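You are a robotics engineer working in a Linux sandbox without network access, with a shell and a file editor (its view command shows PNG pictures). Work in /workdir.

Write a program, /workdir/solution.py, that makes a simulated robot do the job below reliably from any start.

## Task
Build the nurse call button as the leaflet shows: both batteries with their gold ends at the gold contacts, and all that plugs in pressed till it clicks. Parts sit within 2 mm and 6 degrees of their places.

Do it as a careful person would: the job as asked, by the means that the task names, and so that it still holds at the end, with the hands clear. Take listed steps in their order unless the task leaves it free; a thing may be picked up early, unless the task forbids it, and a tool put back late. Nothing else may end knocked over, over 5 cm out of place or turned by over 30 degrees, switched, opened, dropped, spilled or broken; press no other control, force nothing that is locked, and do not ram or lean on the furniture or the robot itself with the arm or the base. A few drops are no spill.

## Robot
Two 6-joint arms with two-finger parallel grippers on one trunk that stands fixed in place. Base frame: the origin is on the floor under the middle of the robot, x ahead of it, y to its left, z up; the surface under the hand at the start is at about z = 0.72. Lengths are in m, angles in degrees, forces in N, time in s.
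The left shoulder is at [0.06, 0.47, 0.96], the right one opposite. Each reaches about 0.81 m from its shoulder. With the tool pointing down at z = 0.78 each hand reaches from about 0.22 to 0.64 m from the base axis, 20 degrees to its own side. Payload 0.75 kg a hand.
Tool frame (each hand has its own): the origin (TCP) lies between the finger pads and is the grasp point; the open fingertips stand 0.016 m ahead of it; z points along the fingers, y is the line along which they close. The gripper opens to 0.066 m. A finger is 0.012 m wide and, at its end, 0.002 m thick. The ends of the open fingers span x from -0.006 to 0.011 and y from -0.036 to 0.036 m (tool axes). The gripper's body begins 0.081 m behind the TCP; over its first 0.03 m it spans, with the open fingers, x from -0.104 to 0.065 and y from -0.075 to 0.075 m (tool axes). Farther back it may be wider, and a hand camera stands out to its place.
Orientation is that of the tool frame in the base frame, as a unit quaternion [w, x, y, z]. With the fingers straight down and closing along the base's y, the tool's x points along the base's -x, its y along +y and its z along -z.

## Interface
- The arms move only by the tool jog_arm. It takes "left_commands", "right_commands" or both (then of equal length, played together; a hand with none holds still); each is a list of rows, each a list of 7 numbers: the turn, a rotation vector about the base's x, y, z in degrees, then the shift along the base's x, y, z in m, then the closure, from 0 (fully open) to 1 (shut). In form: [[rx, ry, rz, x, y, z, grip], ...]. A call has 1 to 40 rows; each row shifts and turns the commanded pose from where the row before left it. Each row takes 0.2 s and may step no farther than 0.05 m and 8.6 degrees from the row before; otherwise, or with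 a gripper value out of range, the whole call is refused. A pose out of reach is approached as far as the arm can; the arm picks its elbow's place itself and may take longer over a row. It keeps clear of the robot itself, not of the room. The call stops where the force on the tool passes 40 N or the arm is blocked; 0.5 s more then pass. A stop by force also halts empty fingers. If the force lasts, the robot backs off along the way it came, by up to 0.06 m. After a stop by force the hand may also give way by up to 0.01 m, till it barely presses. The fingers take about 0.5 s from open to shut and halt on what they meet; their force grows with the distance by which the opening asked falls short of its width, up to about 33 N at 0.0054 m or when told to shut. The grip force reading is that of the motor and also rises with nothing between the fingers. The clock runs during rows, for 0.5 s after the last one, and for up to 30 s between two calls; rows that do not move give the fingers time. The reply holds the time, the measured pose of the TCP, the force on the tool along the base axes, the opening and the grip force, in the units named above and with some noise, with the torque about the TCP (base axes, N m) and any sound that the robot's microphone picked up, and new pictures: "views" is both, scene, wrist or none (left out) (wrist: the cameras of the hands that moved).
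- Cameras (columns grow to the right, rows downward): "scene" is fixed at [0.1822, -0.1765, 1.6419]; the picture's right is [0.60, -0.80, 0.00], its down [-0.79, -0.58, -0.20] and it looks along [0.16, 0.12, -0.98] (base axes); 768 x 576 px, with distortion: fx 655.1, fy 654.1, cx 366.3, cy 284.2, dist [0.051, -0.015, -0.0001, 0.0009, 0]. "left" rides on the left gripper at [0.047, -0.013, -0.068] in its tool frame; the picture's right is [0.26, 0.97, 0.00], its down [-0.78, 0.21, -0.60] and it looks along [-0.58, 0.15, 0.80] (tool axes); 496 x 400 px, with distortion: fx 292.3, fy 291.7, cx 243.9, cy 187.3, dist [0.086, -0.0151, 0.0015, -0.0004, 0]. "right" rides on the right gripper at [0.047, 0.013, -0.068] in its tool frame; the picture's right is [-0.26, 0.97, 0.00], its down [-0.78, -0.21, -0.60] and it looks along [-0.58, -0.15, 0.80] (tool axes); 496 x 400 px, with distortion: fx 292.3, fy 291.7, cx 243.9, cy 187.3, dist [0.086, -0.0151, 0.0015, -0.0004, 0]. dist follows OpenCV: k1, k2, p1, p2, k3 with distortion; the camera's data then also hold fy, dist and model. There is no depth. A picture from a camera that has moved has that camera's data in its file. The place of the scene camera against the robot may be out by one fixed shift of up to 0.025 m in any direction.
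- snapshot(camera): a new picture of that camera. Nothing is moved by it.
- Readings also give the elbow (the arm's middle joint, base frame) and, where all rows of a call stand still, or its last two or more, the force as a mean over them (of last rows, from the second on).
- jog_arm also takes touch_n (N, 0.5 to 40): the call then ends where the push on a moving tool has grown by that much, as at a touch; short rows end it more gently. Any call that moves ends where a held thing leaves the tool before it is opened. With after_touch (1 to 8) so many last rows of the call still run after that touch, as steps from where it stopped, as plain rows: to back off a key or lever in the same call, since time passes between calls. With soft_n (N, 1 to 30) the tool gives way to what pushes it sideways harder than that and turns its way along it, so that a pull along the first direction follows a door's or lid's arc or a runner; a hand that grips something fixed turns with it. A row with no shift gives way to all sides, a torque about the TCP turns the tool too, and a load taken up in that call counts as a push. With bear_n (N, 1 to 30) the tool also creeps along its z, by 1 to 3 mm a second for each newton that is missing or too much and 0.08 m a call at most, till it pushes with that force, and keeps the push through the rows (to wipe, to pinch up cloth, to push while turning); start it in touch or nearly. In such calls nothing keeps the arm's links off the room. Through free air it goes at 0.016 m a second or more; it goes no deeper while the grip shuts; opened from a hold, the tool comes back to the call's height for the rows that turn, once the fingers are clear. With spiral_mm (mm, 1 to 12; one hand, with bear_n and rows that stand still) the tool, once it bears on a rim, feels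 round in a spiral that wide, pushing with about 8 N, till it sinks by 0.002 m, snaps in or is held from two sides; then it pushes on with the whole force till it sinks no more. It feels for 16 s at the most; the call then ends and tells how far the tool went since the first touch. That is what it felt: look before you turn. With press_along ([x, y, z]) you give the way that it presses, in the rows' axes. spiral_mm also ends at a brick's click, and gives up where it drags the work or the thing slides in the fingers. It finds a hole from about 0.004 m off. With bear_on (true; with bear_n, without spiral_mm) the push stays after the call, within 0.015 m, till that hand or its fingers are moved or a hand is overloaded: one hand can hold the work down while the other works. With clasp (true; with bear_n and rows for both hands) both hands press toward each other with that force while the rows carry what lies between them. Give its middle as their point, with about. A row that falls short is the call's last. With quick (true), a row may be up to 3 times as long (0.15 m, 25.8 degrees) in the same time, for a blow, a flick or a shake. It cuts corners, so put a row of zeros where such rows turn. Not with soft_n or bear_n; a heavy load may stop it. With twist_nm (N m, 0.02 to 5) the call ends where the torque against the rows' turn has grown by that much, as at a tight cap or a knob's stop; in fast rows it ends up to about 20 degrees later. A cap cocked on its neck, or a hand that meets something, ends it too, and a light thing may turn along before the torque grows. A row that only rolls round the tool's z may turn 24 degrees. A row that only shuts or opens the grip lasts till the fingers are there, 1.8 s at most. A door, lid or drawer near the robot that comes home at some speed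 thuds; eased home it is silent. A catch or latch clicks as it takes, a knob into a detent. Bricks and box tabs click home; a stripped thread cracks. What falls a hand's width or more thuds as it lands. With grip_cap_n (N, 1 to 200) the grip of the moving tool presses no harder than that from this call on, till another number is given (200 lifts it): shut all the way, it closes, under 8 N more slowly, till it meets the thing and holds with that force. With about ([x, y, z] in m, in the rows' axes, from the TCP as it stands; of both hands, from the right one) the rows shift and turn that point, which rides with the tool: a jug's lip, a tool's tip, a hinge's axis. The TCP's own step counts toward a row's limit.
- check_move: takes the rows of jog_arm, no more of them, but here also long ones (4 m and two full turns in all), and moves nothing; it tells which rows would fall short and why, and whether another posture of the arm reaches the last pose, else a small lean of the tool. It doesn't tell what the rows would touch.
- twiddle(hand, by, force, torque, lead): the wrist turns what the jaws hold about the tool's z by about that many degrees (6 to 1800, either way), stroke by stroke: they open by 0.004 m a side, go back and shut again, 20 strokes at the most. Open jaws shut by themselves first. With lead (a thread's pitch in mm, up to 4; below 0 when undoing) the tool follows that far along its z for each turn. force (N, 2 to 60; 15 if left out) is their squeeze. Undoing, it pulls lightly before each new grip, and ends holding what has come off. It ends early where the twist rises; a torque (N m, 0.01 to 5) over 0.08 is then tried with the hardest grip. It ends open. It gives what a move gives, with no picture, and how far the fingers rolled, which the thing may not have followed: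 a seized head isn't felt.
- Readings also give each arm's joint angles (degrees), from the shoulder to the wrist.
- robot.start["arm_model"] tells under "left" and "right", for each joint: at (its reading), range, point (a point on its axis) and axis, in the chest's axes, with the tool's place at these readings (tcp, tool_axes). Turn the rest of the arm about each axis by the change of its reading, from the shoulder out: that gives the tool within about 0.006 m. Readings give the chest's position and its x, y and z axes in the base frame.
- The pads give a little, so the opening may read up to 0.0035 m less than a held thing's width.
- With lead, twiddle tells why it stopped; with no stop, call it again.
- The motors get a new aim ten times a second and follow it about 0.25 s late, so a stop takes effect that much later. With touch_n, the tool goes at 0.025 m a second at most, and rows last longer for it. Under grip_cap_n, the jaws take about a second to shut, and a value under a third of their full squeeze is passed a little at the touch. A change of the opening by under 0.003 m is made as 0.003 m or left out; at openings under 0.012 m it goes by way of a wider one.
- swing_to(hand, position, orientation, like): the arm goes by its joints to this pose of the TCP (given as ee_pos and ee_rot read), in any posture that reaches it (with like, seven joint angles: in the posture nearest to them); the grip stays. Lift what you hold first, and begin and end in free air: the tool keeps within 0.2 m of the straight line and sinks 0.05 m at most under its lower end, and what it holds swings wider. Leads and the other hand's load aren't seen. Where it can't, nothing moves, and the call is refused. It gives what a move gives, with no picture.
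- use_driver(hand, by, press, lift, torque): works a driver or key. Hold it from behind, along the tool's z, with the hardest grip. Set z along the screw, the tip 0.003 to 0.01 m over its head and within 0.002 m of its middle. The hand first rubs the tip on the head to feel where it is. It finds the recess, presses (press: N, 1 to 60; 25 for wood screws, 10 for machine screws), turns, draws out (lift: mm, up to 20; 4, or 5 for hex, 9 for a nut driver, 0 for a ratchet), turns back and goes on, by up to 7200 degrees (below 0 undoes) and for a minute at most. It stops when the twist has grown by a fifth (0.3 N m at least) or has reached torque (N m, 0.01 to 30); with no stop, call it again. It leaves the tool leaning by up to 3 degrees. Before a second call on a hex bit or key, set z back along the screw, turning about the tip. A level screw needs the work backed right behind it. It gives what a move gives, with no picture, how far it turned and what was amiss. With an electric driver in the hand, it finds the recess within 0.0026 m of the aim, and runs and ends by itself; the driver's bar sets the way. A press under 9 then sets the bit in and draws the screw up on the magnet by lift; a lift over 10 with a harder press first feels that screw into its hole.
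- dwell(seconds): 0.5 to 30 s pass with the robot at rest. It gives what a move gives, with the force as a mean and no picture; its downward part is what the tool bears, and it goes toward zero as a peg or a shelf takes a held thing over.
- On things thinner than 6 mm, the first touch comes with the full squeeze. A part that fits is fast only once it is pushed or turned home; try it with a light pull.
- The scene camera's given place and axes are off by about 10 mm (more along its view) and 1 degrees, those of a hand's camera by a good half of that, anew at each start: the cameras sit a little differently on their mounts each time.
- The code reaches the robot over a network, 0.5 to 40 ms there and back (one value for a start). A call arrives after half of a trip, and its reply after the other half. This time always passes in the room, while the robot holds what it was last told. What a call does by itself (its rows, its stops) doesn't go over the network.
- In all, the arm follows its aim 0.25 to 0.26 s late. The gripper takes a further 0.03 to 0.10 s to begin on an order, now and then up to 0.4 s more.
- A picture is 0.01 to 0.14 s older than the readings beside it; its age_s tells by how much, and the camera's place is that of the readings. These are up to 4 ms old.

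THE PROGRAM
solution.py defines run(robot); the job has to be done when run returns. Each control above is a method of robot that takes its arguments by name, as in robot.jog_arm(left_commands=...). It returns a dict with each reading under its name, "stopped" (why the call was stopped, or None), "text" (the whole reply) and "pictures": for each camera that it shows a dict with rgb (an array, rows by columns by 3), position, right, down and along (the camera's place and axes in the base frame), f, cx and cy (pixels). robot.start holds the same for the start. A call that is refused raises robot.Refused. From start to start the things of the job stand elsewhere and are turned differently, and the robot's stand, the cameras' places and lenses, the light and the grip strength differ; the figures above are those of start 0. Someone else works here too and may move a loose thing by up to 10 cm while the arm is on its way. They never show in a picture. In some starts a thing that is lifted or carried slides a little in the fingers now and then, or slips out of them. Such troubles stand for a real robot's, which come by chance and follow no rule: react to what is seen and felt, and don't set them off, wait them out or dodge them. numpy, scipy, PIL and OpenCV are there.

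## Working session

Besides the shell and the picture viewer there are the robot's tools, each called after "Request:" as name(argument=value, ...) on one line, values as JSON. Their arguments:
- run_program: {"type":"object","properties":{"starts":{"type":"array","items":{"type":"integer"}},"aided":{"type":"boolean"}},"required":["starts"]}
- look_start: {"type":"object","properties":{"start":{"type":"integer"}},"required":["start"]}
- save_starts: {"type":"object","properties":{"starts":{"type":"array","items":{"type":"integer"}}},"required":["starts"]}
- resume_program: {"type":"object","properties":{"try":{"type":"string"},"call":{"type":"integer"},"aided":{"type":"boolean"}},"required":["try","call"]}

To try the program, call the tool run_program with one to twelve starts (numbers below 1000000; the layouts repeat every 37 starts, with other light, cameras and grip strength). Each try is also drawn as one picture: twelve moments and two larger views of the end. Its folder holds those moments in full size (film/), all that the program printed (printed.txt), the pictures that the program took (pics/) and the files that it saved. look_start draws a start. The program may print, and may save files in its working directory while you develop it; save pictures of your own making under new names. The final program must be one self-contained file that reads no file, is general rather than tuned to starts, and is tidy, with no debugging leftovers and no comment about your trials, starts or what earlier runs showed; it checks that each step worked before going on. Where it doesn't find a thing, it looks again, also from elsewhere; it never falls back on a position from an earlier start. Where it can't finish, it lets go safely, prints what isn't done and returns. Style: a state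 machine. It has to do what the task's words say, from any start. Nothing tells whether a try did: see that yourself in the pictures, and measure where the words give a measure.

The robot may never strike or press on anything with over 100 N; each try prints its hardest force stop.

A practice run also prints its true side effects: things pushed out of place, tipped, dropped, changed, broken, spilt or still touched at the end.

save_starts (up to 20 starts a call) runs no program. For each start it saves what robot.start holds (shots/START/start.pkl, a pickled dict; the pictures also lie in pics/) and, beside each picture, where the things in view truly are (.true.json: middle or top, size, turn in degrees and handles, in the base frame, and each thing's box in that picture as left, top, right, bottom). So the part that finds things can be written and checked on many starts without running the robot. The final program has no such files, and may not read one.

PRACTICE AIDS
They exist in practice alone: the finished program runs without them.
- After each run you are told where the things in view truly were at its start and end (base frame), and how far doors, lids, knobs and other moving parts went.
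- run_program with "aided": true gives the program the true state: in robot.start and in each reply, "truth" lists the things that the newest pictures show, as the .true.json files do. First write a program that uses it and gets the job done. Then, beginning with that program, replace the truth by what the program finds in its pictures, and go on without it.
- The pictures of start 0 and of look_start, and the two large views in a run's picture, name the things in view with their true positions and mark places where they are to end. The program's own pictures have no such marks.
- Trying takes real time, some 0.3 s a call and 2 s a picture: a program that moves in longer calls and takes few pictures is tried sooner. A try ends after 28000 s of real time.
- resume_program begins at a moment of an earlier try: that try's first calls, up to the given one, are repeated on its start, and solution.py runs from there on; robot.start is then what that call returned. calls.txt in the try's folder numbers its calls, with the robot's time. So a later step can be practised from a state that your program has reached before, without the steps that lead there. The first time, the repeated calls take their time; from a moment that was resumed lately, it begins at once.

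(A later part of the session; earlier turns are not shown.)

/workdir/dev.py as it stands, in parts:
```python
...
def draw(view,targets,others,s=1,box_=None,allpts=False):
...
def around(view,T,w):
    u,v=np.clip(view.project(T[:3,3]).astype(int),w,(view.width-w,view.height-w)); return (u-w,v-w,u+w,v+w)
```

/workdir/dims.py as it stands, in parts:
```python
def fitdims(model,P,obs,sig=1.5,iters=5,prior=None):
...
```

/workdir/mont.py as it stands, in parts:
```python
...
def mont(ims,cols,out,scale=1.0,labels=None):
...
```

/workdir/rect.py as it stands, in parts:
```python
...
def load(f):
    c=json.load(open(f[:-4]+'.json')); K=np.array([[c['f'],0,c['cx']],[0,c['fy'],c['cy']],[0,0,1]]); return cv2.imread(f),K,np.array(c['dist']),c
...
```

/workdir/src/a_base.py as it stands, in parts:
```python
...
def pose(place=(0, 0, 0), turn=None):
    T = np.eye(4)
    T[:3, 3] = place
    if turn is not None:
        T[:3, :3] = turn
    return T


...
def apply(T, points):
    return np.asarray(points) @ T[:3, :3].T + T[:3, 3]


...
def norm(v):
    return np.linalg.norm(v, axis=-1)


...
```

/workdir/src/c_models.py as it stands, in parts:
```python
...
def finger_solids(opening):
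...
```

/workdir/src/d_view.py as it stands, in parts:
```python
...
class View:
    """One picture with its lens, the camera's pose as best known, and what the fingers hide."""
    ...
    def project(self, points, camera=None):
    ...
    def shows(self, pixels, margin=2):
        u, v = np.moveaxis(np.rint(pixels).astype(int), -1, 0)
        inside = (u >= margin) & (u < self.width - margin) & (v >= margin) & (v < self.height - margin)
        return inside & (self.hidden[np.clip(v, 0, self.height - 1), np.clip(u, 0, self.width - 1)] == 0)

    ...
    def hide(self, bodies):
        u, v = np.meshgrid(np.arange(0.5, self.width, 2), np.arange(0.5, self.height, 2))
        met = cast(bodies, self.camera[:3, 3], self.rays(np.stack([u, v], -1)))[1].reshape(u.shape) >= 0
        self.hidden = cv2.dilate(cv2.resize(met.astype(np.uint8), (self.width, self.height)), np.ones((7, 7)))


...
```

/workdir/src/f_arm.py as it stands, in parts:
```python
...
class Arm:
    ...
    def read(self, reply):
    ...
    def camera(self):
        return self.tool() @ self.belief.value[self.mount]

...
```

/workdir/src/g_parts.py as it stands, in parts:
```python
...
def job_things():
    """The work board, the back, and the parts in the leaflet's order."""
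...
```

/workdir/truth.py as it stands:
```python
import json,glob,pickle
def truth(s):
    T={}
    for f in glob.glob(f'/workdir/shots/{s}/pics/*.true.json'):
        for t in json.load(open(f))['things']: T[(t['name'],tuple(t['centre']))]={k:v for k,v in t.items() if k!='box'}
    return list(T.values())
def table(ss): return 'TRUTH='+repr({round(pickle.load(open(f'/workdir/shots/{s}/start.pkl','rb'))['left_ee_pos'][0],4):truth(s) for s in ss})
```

```bash
cd /workdir && ls runs/ | tr '\n' ' '; cat mont.py dims.py; python3 - <<'E'
import pickle
P=pickle.load(open('parts.pkl','rb')); print(type(P),len(P)); p=P[0] if isinstance(P,list) else next(iter(P.items())); print(p if not isinstance(p,dict) else {k:(type(v),getattr(v,'shape',v if isinstance(v,(str,int,float)) else None)) for k,v in p.items()})
E
```

```text
003_start0 004_start0 005_start0 005_start13 005_start24 005_start33 006_start27 006_start32 006_start7 007_start0 007_start11 007_start29 007_start7 008_start13 008_start31 008_start8 009_start13 009_start31 010_start13 import sys,cv2,numpy as np
def mont(ims,cols,out,scale=1.0,labels=None):
    H=max(i.shape[0] for i in ims);W=max(i.shape[1] for i in ims)
    rows=(len(ims)+cols-1)//cols
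    M=np.zeros((rows*H,cols*W,3),np.uint8)
    for k,i in enumerate(ims):
        i=i.copy()
        if labels: cv2.putText(i,str(labels[k]),(3,14),0,0.45,(0,255,255),1)
        M[k//cols*H:k//cols*H+i.shape[0],k%cols*W:k%cols*W+i.shape[1]]=i
    if scale!=1: M=cv2.resize(M,None,fx=scale,fy=scale,interpolation=cv2.INTER_CUBIC if scale>1 else cv2.INTER_AREA)
    cv2.imwrite(out,M)
if __name__=='__main__':
    cols=int(sys.argv[1]);scale=float(sys.argv[2]);fs=sys.argv[3:]
    mont([cv2.imread(f) for f in fs],cols,'v/a.png',scale,[f.split('/')[-1][:-4] for f in fs])
def fitdims(model,P,obs,sig=1.5,iters=5,prior=None):
    P=np.array(P,float); P0=P.copy(); n=len(P); sig=np.ones(n)*sig
    for it in range(iters):
        H=np.diag(1/sig**2); b=-H@(P-P0); S=model(*P); dS=[model(*(P+.01*e)) for e in np.eye(n)]; sup=[]
        for o in obs:
            v,T,others=o[:3]; pr=info(*(prior or (5,2)))
            f=fit(v,S,others,o[3] if len(o)>3 else T,pr,(3,2),2.5,T); o[1]=T=f.frame; sup.append(f.support)
            e=Edges(v,[(S,T)],others,2.5)
            if len(e.points)<8: continue
            off,g=e.search(v,4 if it<2 else 2); X=e.points
            pull=((v.project(X+1e-5*np.eye(3)[:,None])-e.pixels)*e.normals).sum(2).T/1e-5
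            J=np.c_[pull,np.cross(X-T[:3,3],pull)]; Jp=np.zeros((len(X),n))
            for k in set(e.solid):
                m=e.solid==k; u=apply(inv(T@S[k].frame),X[m])/S[k].half
                for i in range(n): Jp[m,i]=((apply(T@dS[i][k].frame,u*dS[i][k].half)-X[m])*pull[m]).sum(1)/.01
            w=np.clip((g-.08)/.25,0,1)/(1+(off/(2.5 if it<2 else 1))**2)**2/.25/max(1,len(X)/80)
            A=(J.T*w)@J+pr; B=(Jp.T*w)@J; C=B@np.linalg.inv(A)
            H+=(Jp.T*w)@Jp-C@B.T; b+=Jp.T@(w*off)-C@(J.T@(w*off)-(pr@gap(T,o[3]) if len(o)>3 else 0))
        P+=np.linalg.solve(H,b)
    print(P,'\n +-',np.sqrt(np.diag(np.linalg.inv(H))),'support',np.mean(sup).round(2),len(obs)); return model(*P)
<class 'dict'> 8
('signal lamp', [('runs/007_start0', 'right', {'position': array([ 0.254 , -0.0776,  0.8408]), 'right': array([-0.7378,  0.675 , -0.0037]), 'down': array([0.5448, 0.5988, 0.5871]), 'along': array([ 0.3985,  0.4311, -0.8095]), 'f': 292.3, 'cx': 243.9, 'cy': 187.3, 'fy': 291.7, 'dist': array([ 0.086 , -0.0151,  0.0015, -0.0004,  0.    ]), 'model': 'radial', 'age_s': 0.022, 'rgb': array([[[ 44,  41,  77],
        [ 51,  49,  82],
        [ 50,  49,  84],
        ...,
        [112, 109, 104],
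        [112, 110, 105],
        [112, 110, 105]],

       [[ 44,  40,  77],
        [ 44,  44,  78],
        [ 47,  47,  82],
        ...,
        [111, 106, 104],
        [112, 107, 103],
        [107, 102,  98]],

       [[ 47,  46,  82],
        [ 45,  44,  78],
        [ 49,  48,  83],
        ...,
        [110, 104, 102],
        [113, 108, 104],
        [112, 107, 102]],

       ...,

       [[ 17,  14,  16],
        [ 15,  14,  16],
        [ 15,  13,  15],
        ...,
        [  8,   6,   7],
        [  8,   6,   7],
        [  2,   3,   3]],

       [[ 18,  15,  14],
        [ 15,  13,  14],
        [ 13,  11,  12],
        ...,
        [  7,   4,   6],
        [  8,   5,   6],
        [  7,   5,   6]],

       [[ 16,  13,  11],
        [ 17,  16,  16],
        [ 13,  12,  13],
        ...,
        [  8,   7,   8],
        [  7,   6,   8],
        [  8,   6,   6]]], shape=(400, 496, 3), dtype=uint8)}, {'name': 'signal lamp', 'centre': [0.297, -0.022, 0.736], 'size': [0.013, 0.013, 0.014], 'yaw': 144.0, 'tilt': 0, 'foot_top_z': [0.729, 0.743]}, array([[-0.73786868,  0.54839536,  0.39346199,  0.24911751],
       [ 0.67493558,  0.59654961,  0.43427011, -0.07778945],
       [ 0.00343212,  0.58599581, -0.81030682,  0.83620528],
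       [ 0.        ,  0.        ,  0.        ,  1.        ]])), ('runs/007_start0', 'right', {'position': array([ 0.3248, -0.0878,  0.835 ]), 'right': array([-0.884 , -0.4467, -0.1378]), 'down': array([-0.4167,  0.6194,  0.6654]), 'along': array([-0.2119,  0.6457, -0.7337]), 'f': 292.3, 'cx': 243.9, 'cy': 187.3, 'fy': 291.7, 'dist': array([ 0.086 , -0.0151,  0.0015, -0.0004,  0.    ]), 'model': 'radial', 'age_s': 0.029, 'rgb': array([[[43, 42, 75],
        [48, 43, 75],
        [49, 45, 76],
        ...,
        [54, 44, 32],
        [58, 47, 35],
        [62, 51, 38]],

       [[46, 43, 76],
        [49, 45, 78],
        [47, 44, 74],
        ...,
        [59, 46, 35],
        [65, 51, 39],
        [70, 57, 45]],

       [[47, 44, 74],
        [44, 42, 71],
        [43, 40, 70],
        ...,
        [62, 50, 36],
        [67, 55, 43],
        [75, 62, 50]],

       ...,

       [[17, 19, 22],
        [16, 18, 21],
        [17, 18, 24],
        ...,
        [14, 12, 16],
        [12, 11, 14],
        [10,  7, 11]],

       [[15, 16, 21],
        [15, 17, 20],
        [19, 20, 24],
        ...,
        [15, 14, 16],
        [10,  8, 12],
        [10,  8, 12]],

       [[17, 20, 25],
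        [18, 21, 23],
        [21, 22, 25],
        ...,
        [16, 14, 15],
        [ 9,  8, 10],
        [ 6,  7,  9]]], shape=(400, 496, 3), dtype=uint8)}, {'name': 'signal lamp', 'centre': [0.297, -0.022, 0.736], 'size': [0.013, 0.013, 0.014], 'yaw': 144.0, 'tilt': 0, 'foot_top_z': [0.729, 0.743]}, array([[-0.88447538, -0.4133178 , -0.21649872,  0.32362789],
       [-0.44789177,  0.62207487,  0.64219609, -0.09165311],
       [-0.13075266,  0.66497463, -0.73533154,  0.82963663],
       [ 0.        ,  0.        ,  0.        ,  1.        ]])), ('runs/007_start0', 'right', {'position': array([ 0.2286, -0.0128,  0.8348]), 'right': array([0.382 , 0.9113, 0.1536]), 'down': array([ 0.6938, -0.3926,  0.6037]), 'along': array([ 0.6105, -0.1239, -0.7822]), 'f': 292.3, 'cx': 243.9, 'cy': 187.3, 'fy': 291.7, 'dist': array([ 0.086 , -0.0151,  0.0015, -0.0004,  0.    ]), 'model': 'radial', 'age_s': 0.022, 'rgb': array([[[ 54,  50,  43],
        [ 54,  48,  43],
        [ 54,  48,  42],
        ...,
        [108, 106, 181],
        [101, 100, 175],
        [100,  98, 175]],

       [[ 55,  50,  42],
        [ 55,  48,  43],
        [ 53,  47,  42],
        ...,
        [103, 103, 177],
        [100, 100, 176],
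        [100,  99, 176]],

       [[ 50,  44,  37],
        [ 53,  47,  41],
        [ 53,  47,  42],
        ...,
        [102, 103, 177],
        [101, 102, 177],
        [102, 101, 177]],

       ...,

       [[ 10,   9,  14],
        [ 14,  13,  16],
        [ 18,  16,  18],
        ...,
        [ 10,   8,   7],
        [  9,   7,   7],
        [ 13,  12,  11]],

       [[ 12,  11,  16],
        [ 16,  13,  17],
        [ 14,  11,  14],
        ...,
        [ 12,   8,   7],
        [ 11,   8,   7],
        [ 11,   8,   8]],

       [[ 13,  15,  16],
        [ 15,  14,  17],
        [ 12,  12,  14],
        ...,
        [ 15,  11,   8],
        [ 15,  11,  10],
        [ 11,   4,   6]]], shape=(400, 496, 3), dtype=uint8)}, {'name': 'signal lamp', 'centre': [0.297, -0.022, 0.736], 'size': [0.013, 0.013, 0.014], 'yaw': 144.0, 'tilt': 0, 'foot_top_z': [0.729, 0.743]}, array([[ 0.3812691 ,  0.6930595 ,  0.61180258,  0.22716311],
       [ 0.9103837 , -0.39654312, -0.11813157, -0.00768294],
       [ 0.1607339 ,  0.60201502, -0.78213971,  0.8307089 ],
       [ 0.        ,  0.        ,  0.        ,  1.        ]])), ('runs/007_start11', 'left', {'position': array([0.2691, 0.0969, 0.8314]), 'right': array([0.6919, 0.722 , 0.0048]), 'down': array([ 0.5858, -0.5652,  0.5809]), 'along': array([ 0.4221, -0.3991, -0.814 ]), 'f': 292.3, 'cx': 243.9, 'cy': 187.3, 'fy': 291.7, 'dist': array([ 0.086 , -0.0151,  0.0015, -0.0004,  0.    ]), 'model': 'radial', 'age_s': 0.038, 'rgb': array([[[ 95,  89,  92],
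        [ 93,  86,  87],
        [ 92,  85,  87],
        ...,
        [100,  98, 169],
        [100,  96, 168],
        [102,  98, 169]],

       [[ 93,  87,  90],
        [ 93,  87,  89],
        [ 93,  86,  89],
        ...,
        [101,  97, 168],
        [100,  97, 167],
        [100,  97, 167]],

       [[ 93,  87,  89],
        [ 93,  87,  89],
        [ 91,  86,  88],
        ...,
        [102,  98, 170],
        [ 99,  97, 168],
        [ 98,  95, 166]],

       ...,

       [[158, 137, 136],
        [158, 139, 136],
        [158, 139, 135],
        ...,
        [136, 141, 169],
        [132, 136, 165],
        [127, 130, 158]],

       [[157, 136, 134],
        [157, 137, 133],
        [155, 135, 132],
        ...,
        [121, 124, 152],
        [120, 124, 150],
        [119, 122, 149]],

       [[156, 135, 133],
        [156, 136, 132],
        [155, 134, 131],
        ...,
        [122, 127, 153],
        [129, 133, 159],
        [137, 142, 168]]], shape=(400, 496, 3), dtype=uint8)}, {'name': 'signal lamp', 'centre': [0.316, 0.045, 0.726], 'size': [0.013, 0.013, 0.014], 'yaw': -93.0, 'tilt': 90, 'foot_top_z': [0.719, 0.734]}, array([[ 0.69603213,  0.57938747,  0.42408659,  0.26807652],
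       [ 0.71793529, -0.57014973, -0.39937226,  0.09973809],
       [ 0.01040157,  0.58244266, -0.81280524,  0.83216334],
       [ 0.        ,  0.        ,  0.        ,  1.        ]])), ('runs/007_start11', 'left', {'position': array([0.2511, 0.0314, 0.8277]), 'right': array([-0.4336,  0.8856, -0.166 ]), 'down': array([0.6676, 0.4395, 0.6009]), 'along': array([ 0.6052,  0.1497, -0.7819]), 'f': 292.3, 'cx': 243.9, 'cy': 187.3, 'fy': 291.7, 'dist': array([ 0.086 , -0.0151,  0.0015, -0.0004,  0.    ]), 'model': 'radial', 'age_s': 0.047, 'rgb': array([[[122,  99,  76],
        [120,  97,  75],
        [116,  95,  72],
        ...,
        [ 65,  53,  44],
        [ 62,  52,  42],
        [ 60,  49,  41]],

       [[130, 107,  83],
        [127, 103,  79],
        [122,  98,  75],
        ...,
        [ 63,  52,  43],
        [ 62,  51,  42],
        [ 61,  52,  42]],

       [[139, 117,  92],
        [136, 112,  89],
        [130, 106,  82],
        ...,
        [ 62,  51,  41],
        [ 61,  51,  42],
        [ 60,  52,  41]],

       ...,

       [[158, 156, 164],
        [159, 156, 164],
        [158, 156, 163],
        ...,
        [176, 153, 142],
        [176, 153, 143],
        [177, 153, 143]],

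       [[158, 156, 163],
        [157, 154, 163],
        [158, 156, 164],
        ...,
        [174, 151, 140],
        [173, 150, 140],
        [175, 151, 141]],

       [[159, 157, 165],
        [156, 154, 161],
        [156, 155, 161],
        ...,
        [174, 150, 142],
        [173, 149, 140],
        [170, 147, 138]]], shape=(400, 496, 3), dtype=uint8)}, {'name': 'signal lamp', 'centre': [0.316, 0.045, 0.726], 'size': [0.013, 0.013, 0.014], 'yaw': -93.0, 'tilt': 90, 'foot_top_z': [0.719, 0.734]}, array([[-0.42899402,  0.66985401,  0.60601958,  0.24801888],
       [ 0.88897075,  0.43212776,  0.15164629,  0.03149149],
       [-0.160297  ,  0.60378903, -0.78086085,  0.82812811],
       [ 0.        ,  0.        ,  0.        ,  1.        ]])), ('runs/007_start11', 'left', {'position': array([0.3393, 0.1125, 0.8238]), 'right': array([ 0.907 , -0.3982,  0.1374]), 'down': array([-0.382 , -0.6398,  0.6668]), 'along': array([-0.1776, -0.6573, -0.7324]), 'f': 292.3, 'cx': 243.9, 'cy': 187.3, 'fy': 291.7, 'dist': array([ 0.086 , -0.0151,  0.0015, -0.0004,  0.    ]), 'model': 'radial', 'age_s': 0.027, 'rgb': array([[[ 57,  60,  76],
        [ 57,  60,  77],
        [ 56,  60,  76],
        ...,
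        [ 63,  60, 104],
        [ 64,  61, 105],
        [ 60,  57, 102]],

       [[ 58,  59,  76],
        [ 58,  61,  76],
        [ 57,  60,  77],
        ...,
        [ 60,  58, 103],
        [ 63,  60, 104],
        [ 63,  59, 104]],

       [[ 58,  60,  76],
        [ 58,  60,  77],
        [ 55,  58,  75],
        ...,
        [ 64,  60, 105],
        [ 62,  59, 104],
        [ 61,  59, 104]],

       ...,

       [[  8,   7,   7],
        [ 10,   8,   9],
        [ 11,   9,   9],
        ...,
        [131, 111, 101],
        [133, 113, 103],
        [131, 110, 100]],

       [[ 12,  11,  10],
        [ 11,   9,   9],
        [ 10,   8,   7],
        ...,
        [127, 106,  95],
        [124, 105,  93],
        [119, 100,  89]],

       [[ 13,  11,  10],
        [ 11,   9,   7],
        [  9,   7,   6],
        ...,
        [116,  95,  84],
        [111,  91,  79],
        [107,  89,  75]]], shape=(400, 496, 3), dtype=uint8)}, {'name': 'signal lamp', 'centre': [0.316, 0.045, 0.726], 'size': [0.013, 0.013, 0.014], 'yaw': -93.0, 'tilt': 90, 'foot_top_z': [0.719, 0.734]}, array([[ 0.90407104, -0.38886625, -0.17730932,  0.34157476],
       [-0.4025278 , -0.63534045, -0.65902495,  0.11453172],
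       [ 0.14362078,  0.6671773 , -0.73092238,  0.8244185 ],
       [ 0.        ,  0.        ,  0.        ,  1.        ]])), ('runs/007_start29', 'left', {'position': array([0.2941, 0.3049, 0.8431]), 'right': array([0.3031, 0.9529, 0.0015]), 'down': array([ 0.765 , -0.2442,  0.5959]), 'along': array([ 0.5682, -0.1795, -0.8031]), 'f': 292.3, 'cx': 243.9, 'cy': 187.3, 'fy': 291.7, 'dist': array([ 0.086 , -0.0151,  0.0015, -0.0004,  0.    ]), 'model': 'radial', 'age_s': 0.03, 'rgb': array([[[ 35,  29,  24],
        [ 34,  28,  23],
        [ 34,  28,  24],
        ...,
        [ 94,  81,  75],
        [ 94,  82,  75],
        [ 95,  82,  75]],

       [[ 34,  27,  23],
        [ 33,  27,  22],
        [ 32,  26,  22],
        ...,
        [ 94,  81,  75],
        [ 94,  81,  76],
        [ 95,  82,  76]],

       [[ 32,  27,  21],
        [ 32,  27,  22],
        [ 32,  26,  21],
        ...,
        [ 93,  80,  74],
        [ 95,  82,  76],
        [ 96,  83,  77]],

       ...,

       [[153, 157, 169],
        [151, 156, 166],
        [148, 153, 163],
        ...,
        [106,  91,  82],
        [106,  92,  81],
        [106,  91,  80]],

       [[152, 156, 167],
        [150, 154, 164],
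        [147, 151, 160],
        ...,
        [106,  92,  82],
        [107,  92,  82],
        [106,  91,  81]],

       [[145, 149, 160],
        [129, 133, 142],
        [113, 116, 125],
        ...,
        [106,  92,  82],
        [106,  91,  81],
        [105,  90,  80]]], shape=(400, 496, 3), dtype=uint8)}, {'name': 'signal lamp', 'centre': [0.354, 0.28, 0.736], 'size': [0.013, 0.013, 0.014], 'yaw': 123.0, 'tilt': 0, 'foot_top_z': [0.729, 0.743]}, array([[ 0.2978024 ,  0.77216189,  0.56131965,  0.29643224],
       [ 0.95460007, -0.24533479, -0.16896613,  0.30545613],
       [ 0.00724204,  0.58615429, -0.81016708,  0.84253659],
       [ 0.        ,  0.        ,  0.        ,  1.        ]])), ('runs/007_start29', 'left', {'position': array([0.3022, 0.2376, 0.841 ]), 'right': array([-0.775 ,  0.6094, -0.1671]), 'down': array([0.4099, 0.686 , 0.6011]), 'along': array([ 0.4809,  0.3974, -0.7815]), 'f': 292.3, 'cx': 243.9, 'cy': 187.3, 'fy': 291.7, 'dist': array([ 0.086 , -0.0151,  0.0015, -0.0004,  0.    ]), 'model': 'radial', 'age_s': 0.02, 'rgb': array([[[ 76,  74, 128],
        [ 75,  73, 127],
        [ 75,  74, 128],
        ...,
        [ 51,  45,  41],
        [ 52,  46,  42],
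        [ 54,  47,  43]],

       [[ 76,  74, 128],
        [ 74,  73, 126],
        [ 75,  73, 128],
        ...,
        [ 51,  45,  40],
        [ 52,  47,  42],
        [ 53,  48,  44]],

       [[ 76,  74, 128],
        [ 76,  74, 128],
        [ 76,  74, 128],
        ...,
        [ 51,  46,  41],
        [ 52,  47,  42],
        [ 53,  48,  44]],

       ...,

       [[120, 103,  86],
        [119, 102,  85],
        [117, 101,  84],
        ...,
        [127, 113, 106],
        [127, 113, 106],
        [127, 113, 105]],

       [[121, 105,  88],
        [121, 104,  87],
        [118, 101,  85],
        ...,
        [128, 113, 106],
        [128, 114, 106],
        [127, 113, 105]],

       [[122, 106,  89],
        [121, 105,  87],
        [120, 104,  86],
        ...,
        [127, 113, 105],
        [128, 114, 106],
        [127, 113, 105]]], shape=(400, 496, 3), dtype=uint8)}, {'name': 'signal lamp', 'centre': [0.354, 0.28, 0.736], 'size': [0.013, 0.013, 0.014], 'yaw': 123.0, 'tilt': 0, 'foot_top_z': [0.729, 0.743]}, array([[-0.77925195,  0.41479917,  0.46979575,  0.3025884 ],
       [ 0.60555694,  0.69146987,  0.3939165 ,  0.23992113],
       [-0.16145337,  0.59144827, -0.79001376,  0.84027367],
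       [ 0.        ,  0.        ,  0.        ,  1.        ]])), ('runs/007_start29', 'left', {'position': array([0.3478, 0.3511, 0.8368]), 'right': array([0.9899, 0.0358, 0.1377]), 'down': array([-0.0658, -0.7426,  0.6665]), 'along': array([ 0.1262, -0.6687, -0.7327]), 'f': 292.3, 'cx': 243.9, 'cy': 187.3, 'fy': 291.7, 'dist': array([ 0.086 , -0.0151,  0.0015, -0.0004,  0.    ]), 'model': 'radial', 'age_s': 0.04, 'rgb': array([[[ 47,  50,  63],
        [ 45,  48,  61],
        [ 46,  49,  61],
        ...,
        [126, 111, 101],
        [128, 113, 103],
        [128, 113, 102]],

       [[ 47,  51,  63],
        [ 46,  50,  62],
        [ 47,  50,  62],
        ...,
        [127, 112, 102],
        [128, 112, 102],
        [127, 112, 102]],

       [[ 46,  49,  61],
        [ 47,  50,  62],
        [ 46,  49,  61],
        ...,
        [127, 111, 102],
        [128, 112, 103],
        [128, 113, 103]],

       ...,

       [[ 85,  68,  56],
        [ 84,  68,  56],
        [ 84,  67,  56],
        ...,
        [105, 106, 108],
        [105, 105, 109],
        [104, 105, 109]],

       [[ 85,  69,  57],
        [ 85,  68,  56],
        [ 84,  67,  56],
        ...,
        [106, 105, 109],
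        [106, 106, 109],
        [104, 105, 108]],

       [[ 86,  69,  56],
        [ 84,  67,  55],
        [ 85,  67,  56],
        ...,
        [105, 104, 109],
        [105, 105, 108],
        [104, 106, 108]]], shape=(400, 496, 3), dtype=uint8)}, {'name': 'signal lamp', 'centre': [0.354, 0.28, 0.736], 'size': [0.013, 0.013, 0.014], 'yaw': 123.0, 'tilt': 0, 'foot_top_z': [0.729, 0.743]}, array([[ 0.98885991, -0.06315773,  0.13478568,  0.34915132],
       [ 0.04194308, -0.75059505, -0.65942995,  0.34904857],
       [ 0.14281757,  0.65773716, -0.73958432,  0.83662214],
       [ 0.        ,  0.        ,  0.        ,  1.        ]])), ('runs/007_start7', 'left', {'position': array([0.322 , 0.3476, 0.8341]), 'right': array([0.1253, 0.9921, 0.0046]), 'down': array([ 0.7991, -0.1036,  0.5922]), 'along': array([ 0.588 , -0.0706, -0.8058]), 'f': 292.3, 'cx': 243.9, 'cy': 187.3, 'fy': 291.7, 'dist': array([ 0.086 , -0.0151,  0.0015, -0.0004,  0.    ]), 'model': 'radial', 'age_s': 0.063, 'rgb': array([[[ 74,  67,  66],
        [ 67,  64,  59],
        [ 68,  64,  63],
        ...,
        [ 74,  60,  48],
        [ 71,  59,  47],
        [ 80,  68,  56]],

       [[ 69,  65,  63],
        [ 69,  67,  63],
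        [ 71,  65,  64],
        ...,
        [ 80,  65,  54],
        [ 76,  62,  51],
        [ 78,  67,  55]],

       [[ 66,  64,  60],
        [ 68,  65,  62],
        [ 69,  63,  60],
        ...,
        [ 80,  68,  55],
        [ 77,  65,  53],
        [ 74,  64,  53]],

       ...,

       [[ 76,  77, 130],
        [ 76,  77, 128],
        [ 76,  76, 126],
        ...,
        [168, 145, 135],
        [170, 149, 138],
        [167, 145, 135]],

       [[ 73,  75, 127],
        [ 77,  75, 129],
        [ 74,  73, 126],
        ...,
        [168, 148, 135],
        [167, 148, 136],
        [166, 144, 135]],

       [[ 76,  72, 126],
        [ 77,  75, 128],
        [ 75,  76, 129],
        ...,
        [163, 143, 131],
        [167, 149, 137],
        [168, 148, 138]]], shape=(400, 496, 3), dtype=uint8)}, {'name': 'signal lamp', 'centre': [0.388, 0.337, 0.726], 'size': [0.013, 0.013, 0.014], 'yaw': -130.0, 'tilt': 90, 'foot_top_z': [0.719, 0.734]}, array([[ 0.12529447,  0.79910066,  0.58799611,  0.322     ],
       [ 0.99210916, -0.10363524, -0.07056304,  0.3476    ],
       [ 0.00455015,  0.59219749, -0.80578001,  0.8341    ],
       [ 0.        ,  0.        ,  0.        ,  1.        ]])), ('runs/007_start7', 'left', {'position': array([0.3443, 0.2844, 0.8313]), 'right': array([-0.8758,  0.4502, -0.1736]), 'down': array([0.2695, 0.7547, 0.5982]), 'along': array([ 0.4003,  0.4772, -0.7824]), 'f': 292.3, 'cx': 243.9, 'cy': 187.3, 'fy': 291.7, 'dist': array([ 0.086 , -0.0151,  0.0015, -0.0004,  0.    ]), 'model': 'radial', 'age_s': 0.096, 'rgb': array([[[ 75,  74, 133],
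        [ 74,  73, 131],
        [ 79,  75, 132],
        ...,
        [ 48,  41,  37],
        [ 53,  42,  37],
        [ 49,  41,  35]],

       [[ 75,  74, 132],
        [ 78,  78, 136],
        [ 78,  75, 132],
        ...,
        [ 50,  40,  36],
        [ 50,  41,  36],
        [ 49,  39,  34]],

       [[ 81,  79, 135],
        [ 81,  77, 139],
        [ 79,  73, 136],
        ...,
        [ 50,  43,  37],
        [ 49,  41,  37],
        [ 49,  39,  34]],

       ...,

       [[115,  97,  79],
        [115,  98,  80],
        [115,  98,  80],
        ...,
        [ 88,  68,  57],
        [ 90,  69,  61],
        [ 89,  68,  59]],

       [[110,  95,  78],
        [118, 102,  84],
        [119, 101,  82],
        ...,
        [ 90,  70,  58],
        [ 89,  69,  58],
        [ 88,  69,  58]],

       [[118,  99,  82],
        [119, 101,  82],
        [117,  98,  79],
        ...,
        [ 90,  73,  62],
        [ 90,  71,  60],
        [ 90,  70,  59]]], shape=(400, 496, 3), dtype=uint8)}, {'name': 'signal lamp', 'centre': [0.388, 0.337, 0.726], 'size': [0.013, 0.013, 0.014], 'yaw': -130.0, 'tilt': 90, 'foot_top_z': [0.719, 0.734]}, array([[-0.87586962,  0.26944742,  0.40031299,  0.3443    ],
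       [ 0.45025837,  0.7547094 ,  0.47715943,  0.2844    ],
       [-0.1735506 ,  0.59817373, -0.78234799,  0.8313    ],
       [ 0.        ,  0.        ,  0.        ,  1.        ]])), ('runs/007_start7', 'left', {'position': array([0.3682, 0.4046, 0.8263]), 'right': array([0.9641, 0.2216, 0.1462]), 'down': array([ 0.069 , -0.7409,  0.6682]), 'along': array([ 0.2565, -0.6341, -0.7295]), 'f': 292.3, 'cx': 243.9, 'cy': 187.3, 'fy': 291.7, 'dist': array([ 0.086 , -0.0151,  0.0015, -0.0004,  0.    ]), 'model': 'radial', 'age_s': 0.079, 'rgb': array([[[ 18,  19,  18],
        [ 21,  20,  18],
        [ 23,  21,  21],
        ...,
        [143, 126, 117],
        [143, 131, 120],
        [143, 128, 121]],

       [[ 19,  17,  17],
        [ 23,  21,  18],
        [ 21,  19,  16],
        ...,
        [141, 122, 116],
        [139, 127, 117],
        [139, 124, 114]],

       [[ 15,  11,  10],
        [ 18,  15,  13],
        [ 19,  16,  13],
        ...,
        [140, 124, 118],
        [141, 127, 119],
        [137, 122, 113]],

       ...,

       [[ 99,  89,  74],
        [ 96,  85,  71],
        [ 97,  87,  69],
        ...,
        [173, 180, 210],
        [172, 180, 211],
        [170, 178, 210]],

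       [[ 98,  88,  71],
        [ 97,  88,  72],
        [ 97,  88,  71],
        ...,
        [177, 186, 214],
        [172, 182, 212],
        [170, 181, 211]],

       [[ 97,  86,  69],
        [102,  93,  78],
        [ 96,  87,  72],
        ...,
        [179, 190, 216],
        [170, 181, 211],
        [172, 183, 212]]], shape=(400, 496, 3), dtype=uint8)}, {'name': 'signal lamp', 'centre': [0.388, 0.337, 0.726], 'size': [0.013, 0.013, 0.014], 'yaw': -130.0, 'tilt': 90, 'foot_top_z': [0.719, 0.734]}, array([[ 0.96409784,  0.06897244,  0.25643352,  0.3682    ],
       [ 0.22165331, -0.74081856, -0.63408018,  0.4046    ],
       [ 0.14623666,  0.66815467, -0.72950954,  0.8263    ],
       [ 0.        ,  0.        ,  0.        ,  1.        ]]))])
```

```bash
cd /workdir && cat >> dev.py <<'E'
np.set_printoptions(threshold=200)
def shot(run,s):
    f=f"/workdir/runs/{run}/pics/{s['call']:03d}_{s['side']}"
    if not os.path.exists(f+'.png'): f=glob.glob(f"/workdir/runs/{run}/pics/*{s['call']}_{s['side']}.png")[0][:-4]
    p=json.load(open(f+'.json')); p=p.get('camera',p) if isinstance(p.get('camera'),dict) else p; p['rgb']=cv2.imread(f+'.png')[...,::-1]; p.setdefault('f',p.get('fx'))
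    v=View(p); v.camera=s['camera']; v.fingers=(finger_solids(s['gap']),s['tool']); v.hide([v.fingers]); return v
def shots(run): return pickle.load(open(f'/workdir/runs/{run}/shots.pkl','rb'))
def gam(v,box_=None,s=1): return draw(v,[],[],s,box_,allpts=1)
E
ls runs/008_start13/pics | head -8 | tr '\n' ' '; cat runs/008_start13/pics/089_left.json | tr -d ' \n' | cut -c1-400; rm -f v/a.png; cat > t3.py <<'E'
from dev import *
S=shots('008_start13'); TH=job_things()
for i,s in enumerate(S): print(i,s['call'],s['side'][0],TH[s['fits'][-1][0]].name[:5],end='; ')
E
python3 t3.py
```

```text
000_left.json 000_left.png 000_right.json 000_right.png 000_scene.json 000_scene.png 005_left.json 005_left.png 0 0 l work ; 1 0 r work ; 2 4 l circu; 3 6 l circu; 4 8 l circu; 5 11 r circu; 6 13 r circu; 7 15 r circu; 8 18 l circu; 9 20 l circu; 10 33 l circu; 11 35 l circu; 12 37 l circu; 13 42 l circu; 14 65 l circu; 15 85 l circu; 16 87 l buzze; 17 89 l buzze; 18 99 l buzze; 19 101 l buzze; 20 103 l buzze; 21 109 l buzze; 22 132 l buzze; 23 149 l buzze; 24 151 l lamp; 25 153 l lamp; 26 163 l lamp; 27 165 l lamp; 28 167 l lamp; 29 173 l lamp; 30 196 l lamp; 31 216 l lamp; 32 218 l radio; 33 220 l radio; 34 235 l radio; 35 237 l radio; 36 239 l radio; 37 247 l radio; 38 270 l radio; 39 290 l radio; 40 292 l switc; 41 294 l switc; 42 307 l switc; 43 309 l switc; 44 311 l switc; 45 319 l switc; 46 342 l switc; 47 362 l switc; 48 365 r batte; 49 367 r batte; 50 376 r batte; 51 378 r batte; 52 380 r batte; 53 384 r batte; 54 407 r batte; 55 427 r batte; 56 429 r batte; 57 431 r batte; 58 443 r batte; 59 445 r batte; 60 447 r batte; 61 455 r batte; 62 478 r batte; 63 497 r batte; 64 500 l cover; 65 502 l cover; 66 516 l cover; 67 518 l cover; 68 520 l cover; 69 528 l cover; 70 546 l cover; 71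 566 l cover; 72 569 r lens; 73 571 r lens; 74 586 r lens; 75 588 r lens; 76 590 r lens; 77 595 r lens; 78 618 r lens; 79 637 r lens; 80 639 r key; 81 641 r key; 82 655 r key; 83 657 r key; 84 659 r key; 85 662 r key; 86 685 r key; 87 705 r key; cat: runs/008_start13/pics/089_left.json: No such file or directory
```

```bash
cd /workdir && ls runs/008_start13/pics | grep json | tr '\n' ' ' | cut -c1-300; sed -i 's/f=f"\/workdir\/runs\/{run}\/pics\/{s\[.call.\]:03d}_{s\[.side.\]}"/f=f"\/workdir\/runs\/{run}\/pics\/{s['"'call'"']+(s['"'call'"']>0):03d}_{s['"'side'"']}"/' dev.py; grep -n "f=f" dev.py; cat runs/008_start13/pics/005_left.json | tr -d ' \n' | cut -c1-400; head -8 runs/008_start13/calls.txt
```

```text
000_left.json 000_right.json 000_scene.json 005_left.json 007_left.json 010_left.json 014_right.json 017_right.json 019_right.json 024_left.json 026_left.json 041_left.json 044_left.json 046_left.json 052_left.json 080_left.json 104_left.json 107_left.json 109_left.json 120_left.json 123_left.json 1
29:    f=f"/workdir/runs/{run}/pics/{s['call']+(s['call']>0):03d}_{s['side']}"
{"position":[0.2164,0.2059,1.0087],"right":[-0.242,0.9697,-0.0338],"down":[0.6632,0.1908,0.7237],"along":[0.7082,0.1527,-0.6893],"f":292.3,"cx":243.9,"cy":187.3,"fy":291.7,"dist":[0.086,-0.0151,0.0015,-0.0004,0],"model":"radial","age_s":0.038}
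1 1.9 s swing_to
2 4.1 s swing_to
3 8.6 s jog_arm
4 8.7 s snapshot
5 12.1 s jog_arm
6 12.2 s snapshot
7 15.4 s jog_arm
8 15.4 s snapshot
```

```bash
cd /workdir && python3 - <<'E'
s=open('dev.py').read()
s=s[:s.index('def shot(')]+'''def picture(f):
    p=json.load(open(f+'.json')); p['rgb']=cv2.imread(f+'.png')[...,::-1]; return p
def shots(run):
    S=pickle.load(open(f'/workdir/runs/{run}/shots.pkl','rb')); F=sorted([f[:-4] for f in glob.glob(f'/workdir/runs/{run}/pics/*.png') if '/000_' not in f],key=lambda f:int(f.split('/')[-1].split('_')[0])); k=0
    for s in S:
        if s['call']==0: s['file']=f"/workdir/runs/{run}/pics/000_{s['side']}"
        else: s['file']=F[k]; k+=1
    return S
def shot(s):
    v=View(picture(s['file'])); v.camera=s['camera']; v.fingers=(finger_solids(s['gap']),s['tool']); v.hide([v.fingers]); return v
def gam(v,box_=None,s=1): return draw(v,[],[],s,box_,allpts=1)
'''
open('dev.py','w').write(s)
E
cat > t3.py <<'E'
from dev import *
S=shots('008_start13'); TH=job_things(); ims=[]
for i in (14,46,54,62,70,86):
    s=S[i]; v=shot(s); ims.append(draw(v,[(TH[k].solids,T) for k,T in s['poses'].items() if k>0 and (k<9 or i>63)],[v.fingers,(MAT,s['poses'][0])],1.4,(20,0,476,330)))
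mont(ims,2,'v/a.png')
E
python3 t3.py
```

```text
(no output)
```

View /workdir/v/a.png

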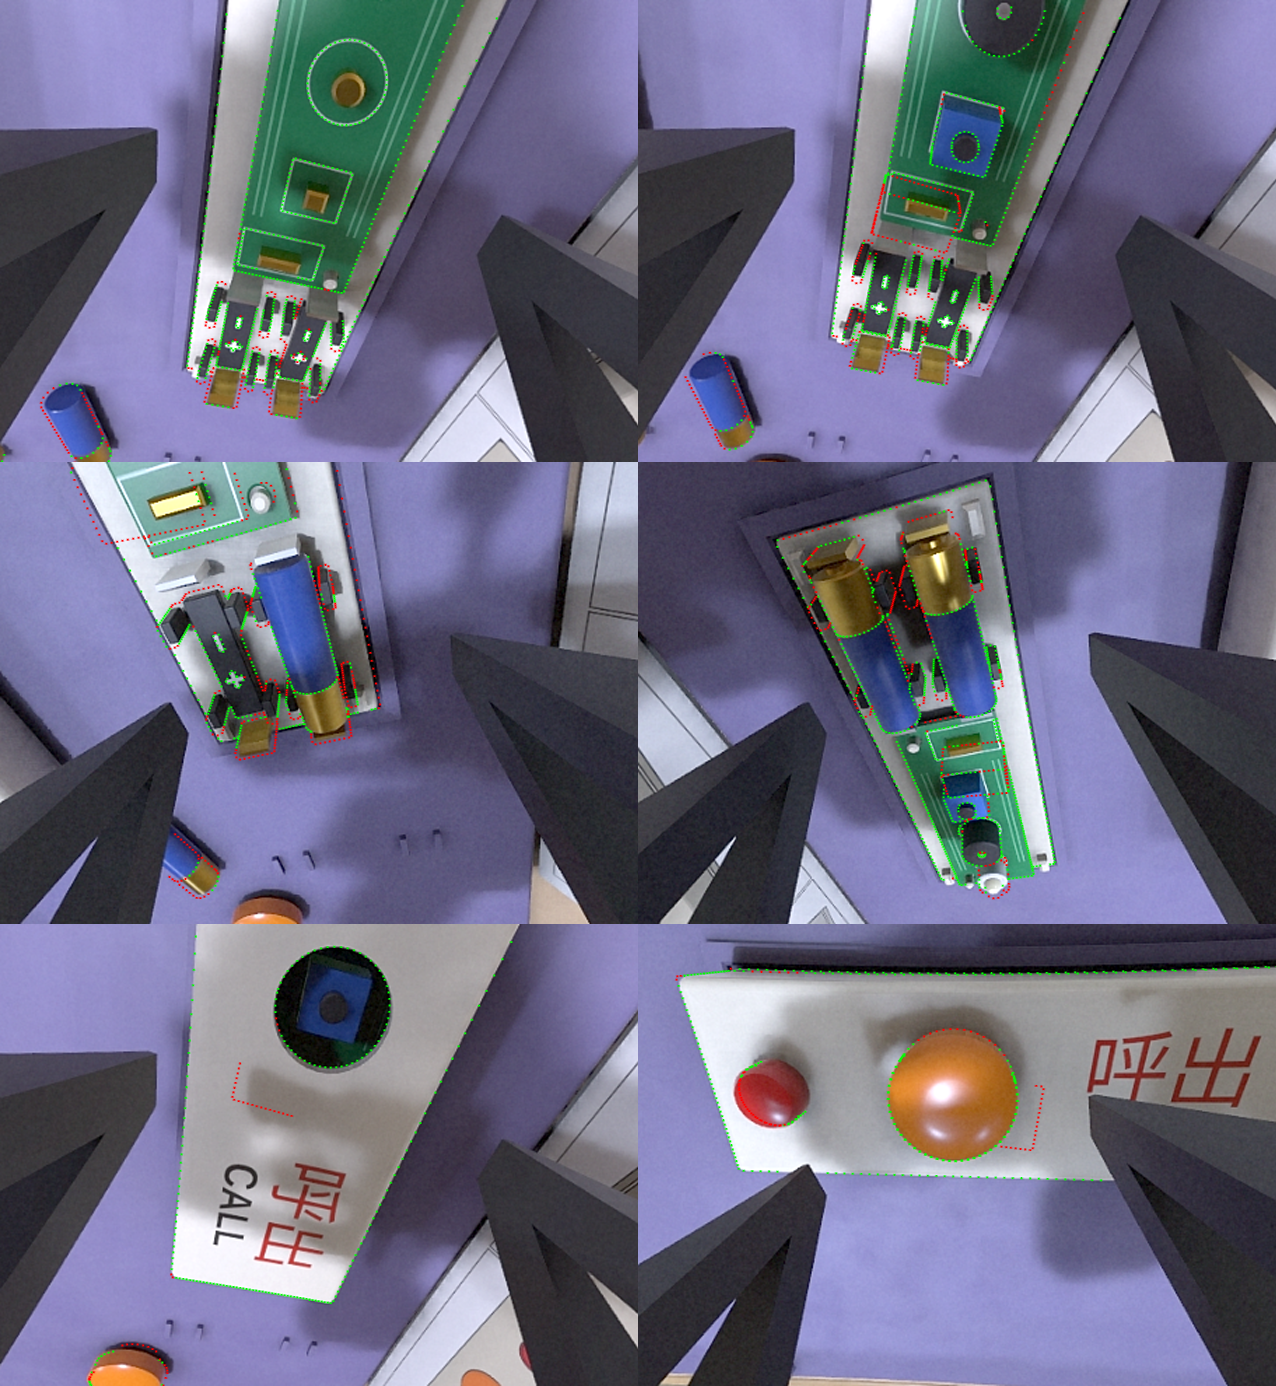

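```bash
cd /workdir && cat > t3.py <<'E'
from dev import *
from truth import truth
exec(open('dims.py').read())
for t in truth(13): print(t['name'],t['size'],t.get('foot_top_z'),end='; ')
print()
TH=job_things()
def model(bed,bl,bw,cx1,cx2,cy,cl,cw,ch,gx,gt,gw,gh,by,L,W):
    top=5
    so=[box("white",0,0,(top-.3,top),L,W)]
    for y in (-by,by):
        so.append(box("black",53,y,(top,top+bed),bl,bw))
        so+=[box("white",x,y,(top+bed,top+bed+.1),l,w) for x,l,w in ((46.5,6,1.6),(59,6,1.6),(59,1.6,6))]
        for side in (-1,1): so+=[box("black",x,y+side*cy,(top,top+ch),cl,cw) for x in (cx1,cx2)]
        so.append(box("gold",gx,y,(top,top+gh),gt,gw)); so.append(box("grey",26,y,(top,top+gh),gt,gw,MUTE))
    return so
obs=[]
for run in ('008_start13','008_start8','008_start31'):
    S=shots(run)
    for s in S:
        f=[x for x in s['fits'] if x[0]==1]; P=s['poses']
        if not f or not f[0][1]: continue
        if any(norm(P[k][:3,3]-P[1][:3,3])<.1 for k in (7,8,9)): continue
        v=shot(s); c=apply(P[1],(.053,0,.01))
        if norm(c-v.camera[:3,3])<.17 and v.shows(v.project(c),30): obs.append([v,P[1]@pose((0,0,-.0024)),[v.fingers,(MAT,P[0]@pose((0,0,-.001)))]+[(TH[k].solids,P[k]) for k in range(2,7)]])
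P=(4,40,9,38,68,8.7,6,2.6,13,80,2.4,11,15,12.3,170,58)
sig=np.r_[np.ones(14)*2,.05,.05]
m=fitdims(model,P,obs,sig,8)
mont([draw(o[0],[(m,o[1])],o[2],2.5,around(o[0],o[1]@pose((.05,0,.01)),80)) for o in obs[::max(1,len(obs)//6)][:6]],3,'v/a.png')
E
rm -f v/a.png; python3 t3.py
```

```text
circuit board [0.1, 0.036, 0.008] [0.737, 0.745]; signal lamp [0.013, 0.013, 0.014] [0.729, 0.743]; round buzzer [0.016, 0.016, 0.012] [0.729, 0.741]; push switch [0.014, 0.014, 0.014] [0.729, 0.743]; radio module [0.012, 0.02, 0.012] [0.729, 0.741]; battery cell [0.05, 0.014, 0.014] [0.729, 0.743]; battery cell [0.05, 0.014, 0.014] [0.729, 0.743]; call unit cover [0.17, 0.058, 0.027] [0.729, 0.756]; round call key [0.036, 0.036, 0.017] [0.729, 0.746]; lamp lens [0.018, 0.018, 0.017] [0.729, 0.746]; call unit back [0.17, 0.058, 0.02] [0.729, 0.749]; purple work board [0.58, 0.27, 0.017] [0.72, 0.737]; call button leaflet [0.42, 0.193, 0.265] [0.72, 0.985]; 
[  4.65  39.67   9.68  37.9   68.19   8.95   5.58   2.78  11.62  80.21   2.34  10.    15.46  12.56 169.96  57.98] 
 +- [0.06 0.08 0.03 0.05 0.04 0.01 0.05 0.03 0.08 0.06 0.1  0.05 0.1  0.01 0.05 0.04] support 0.9 24
```

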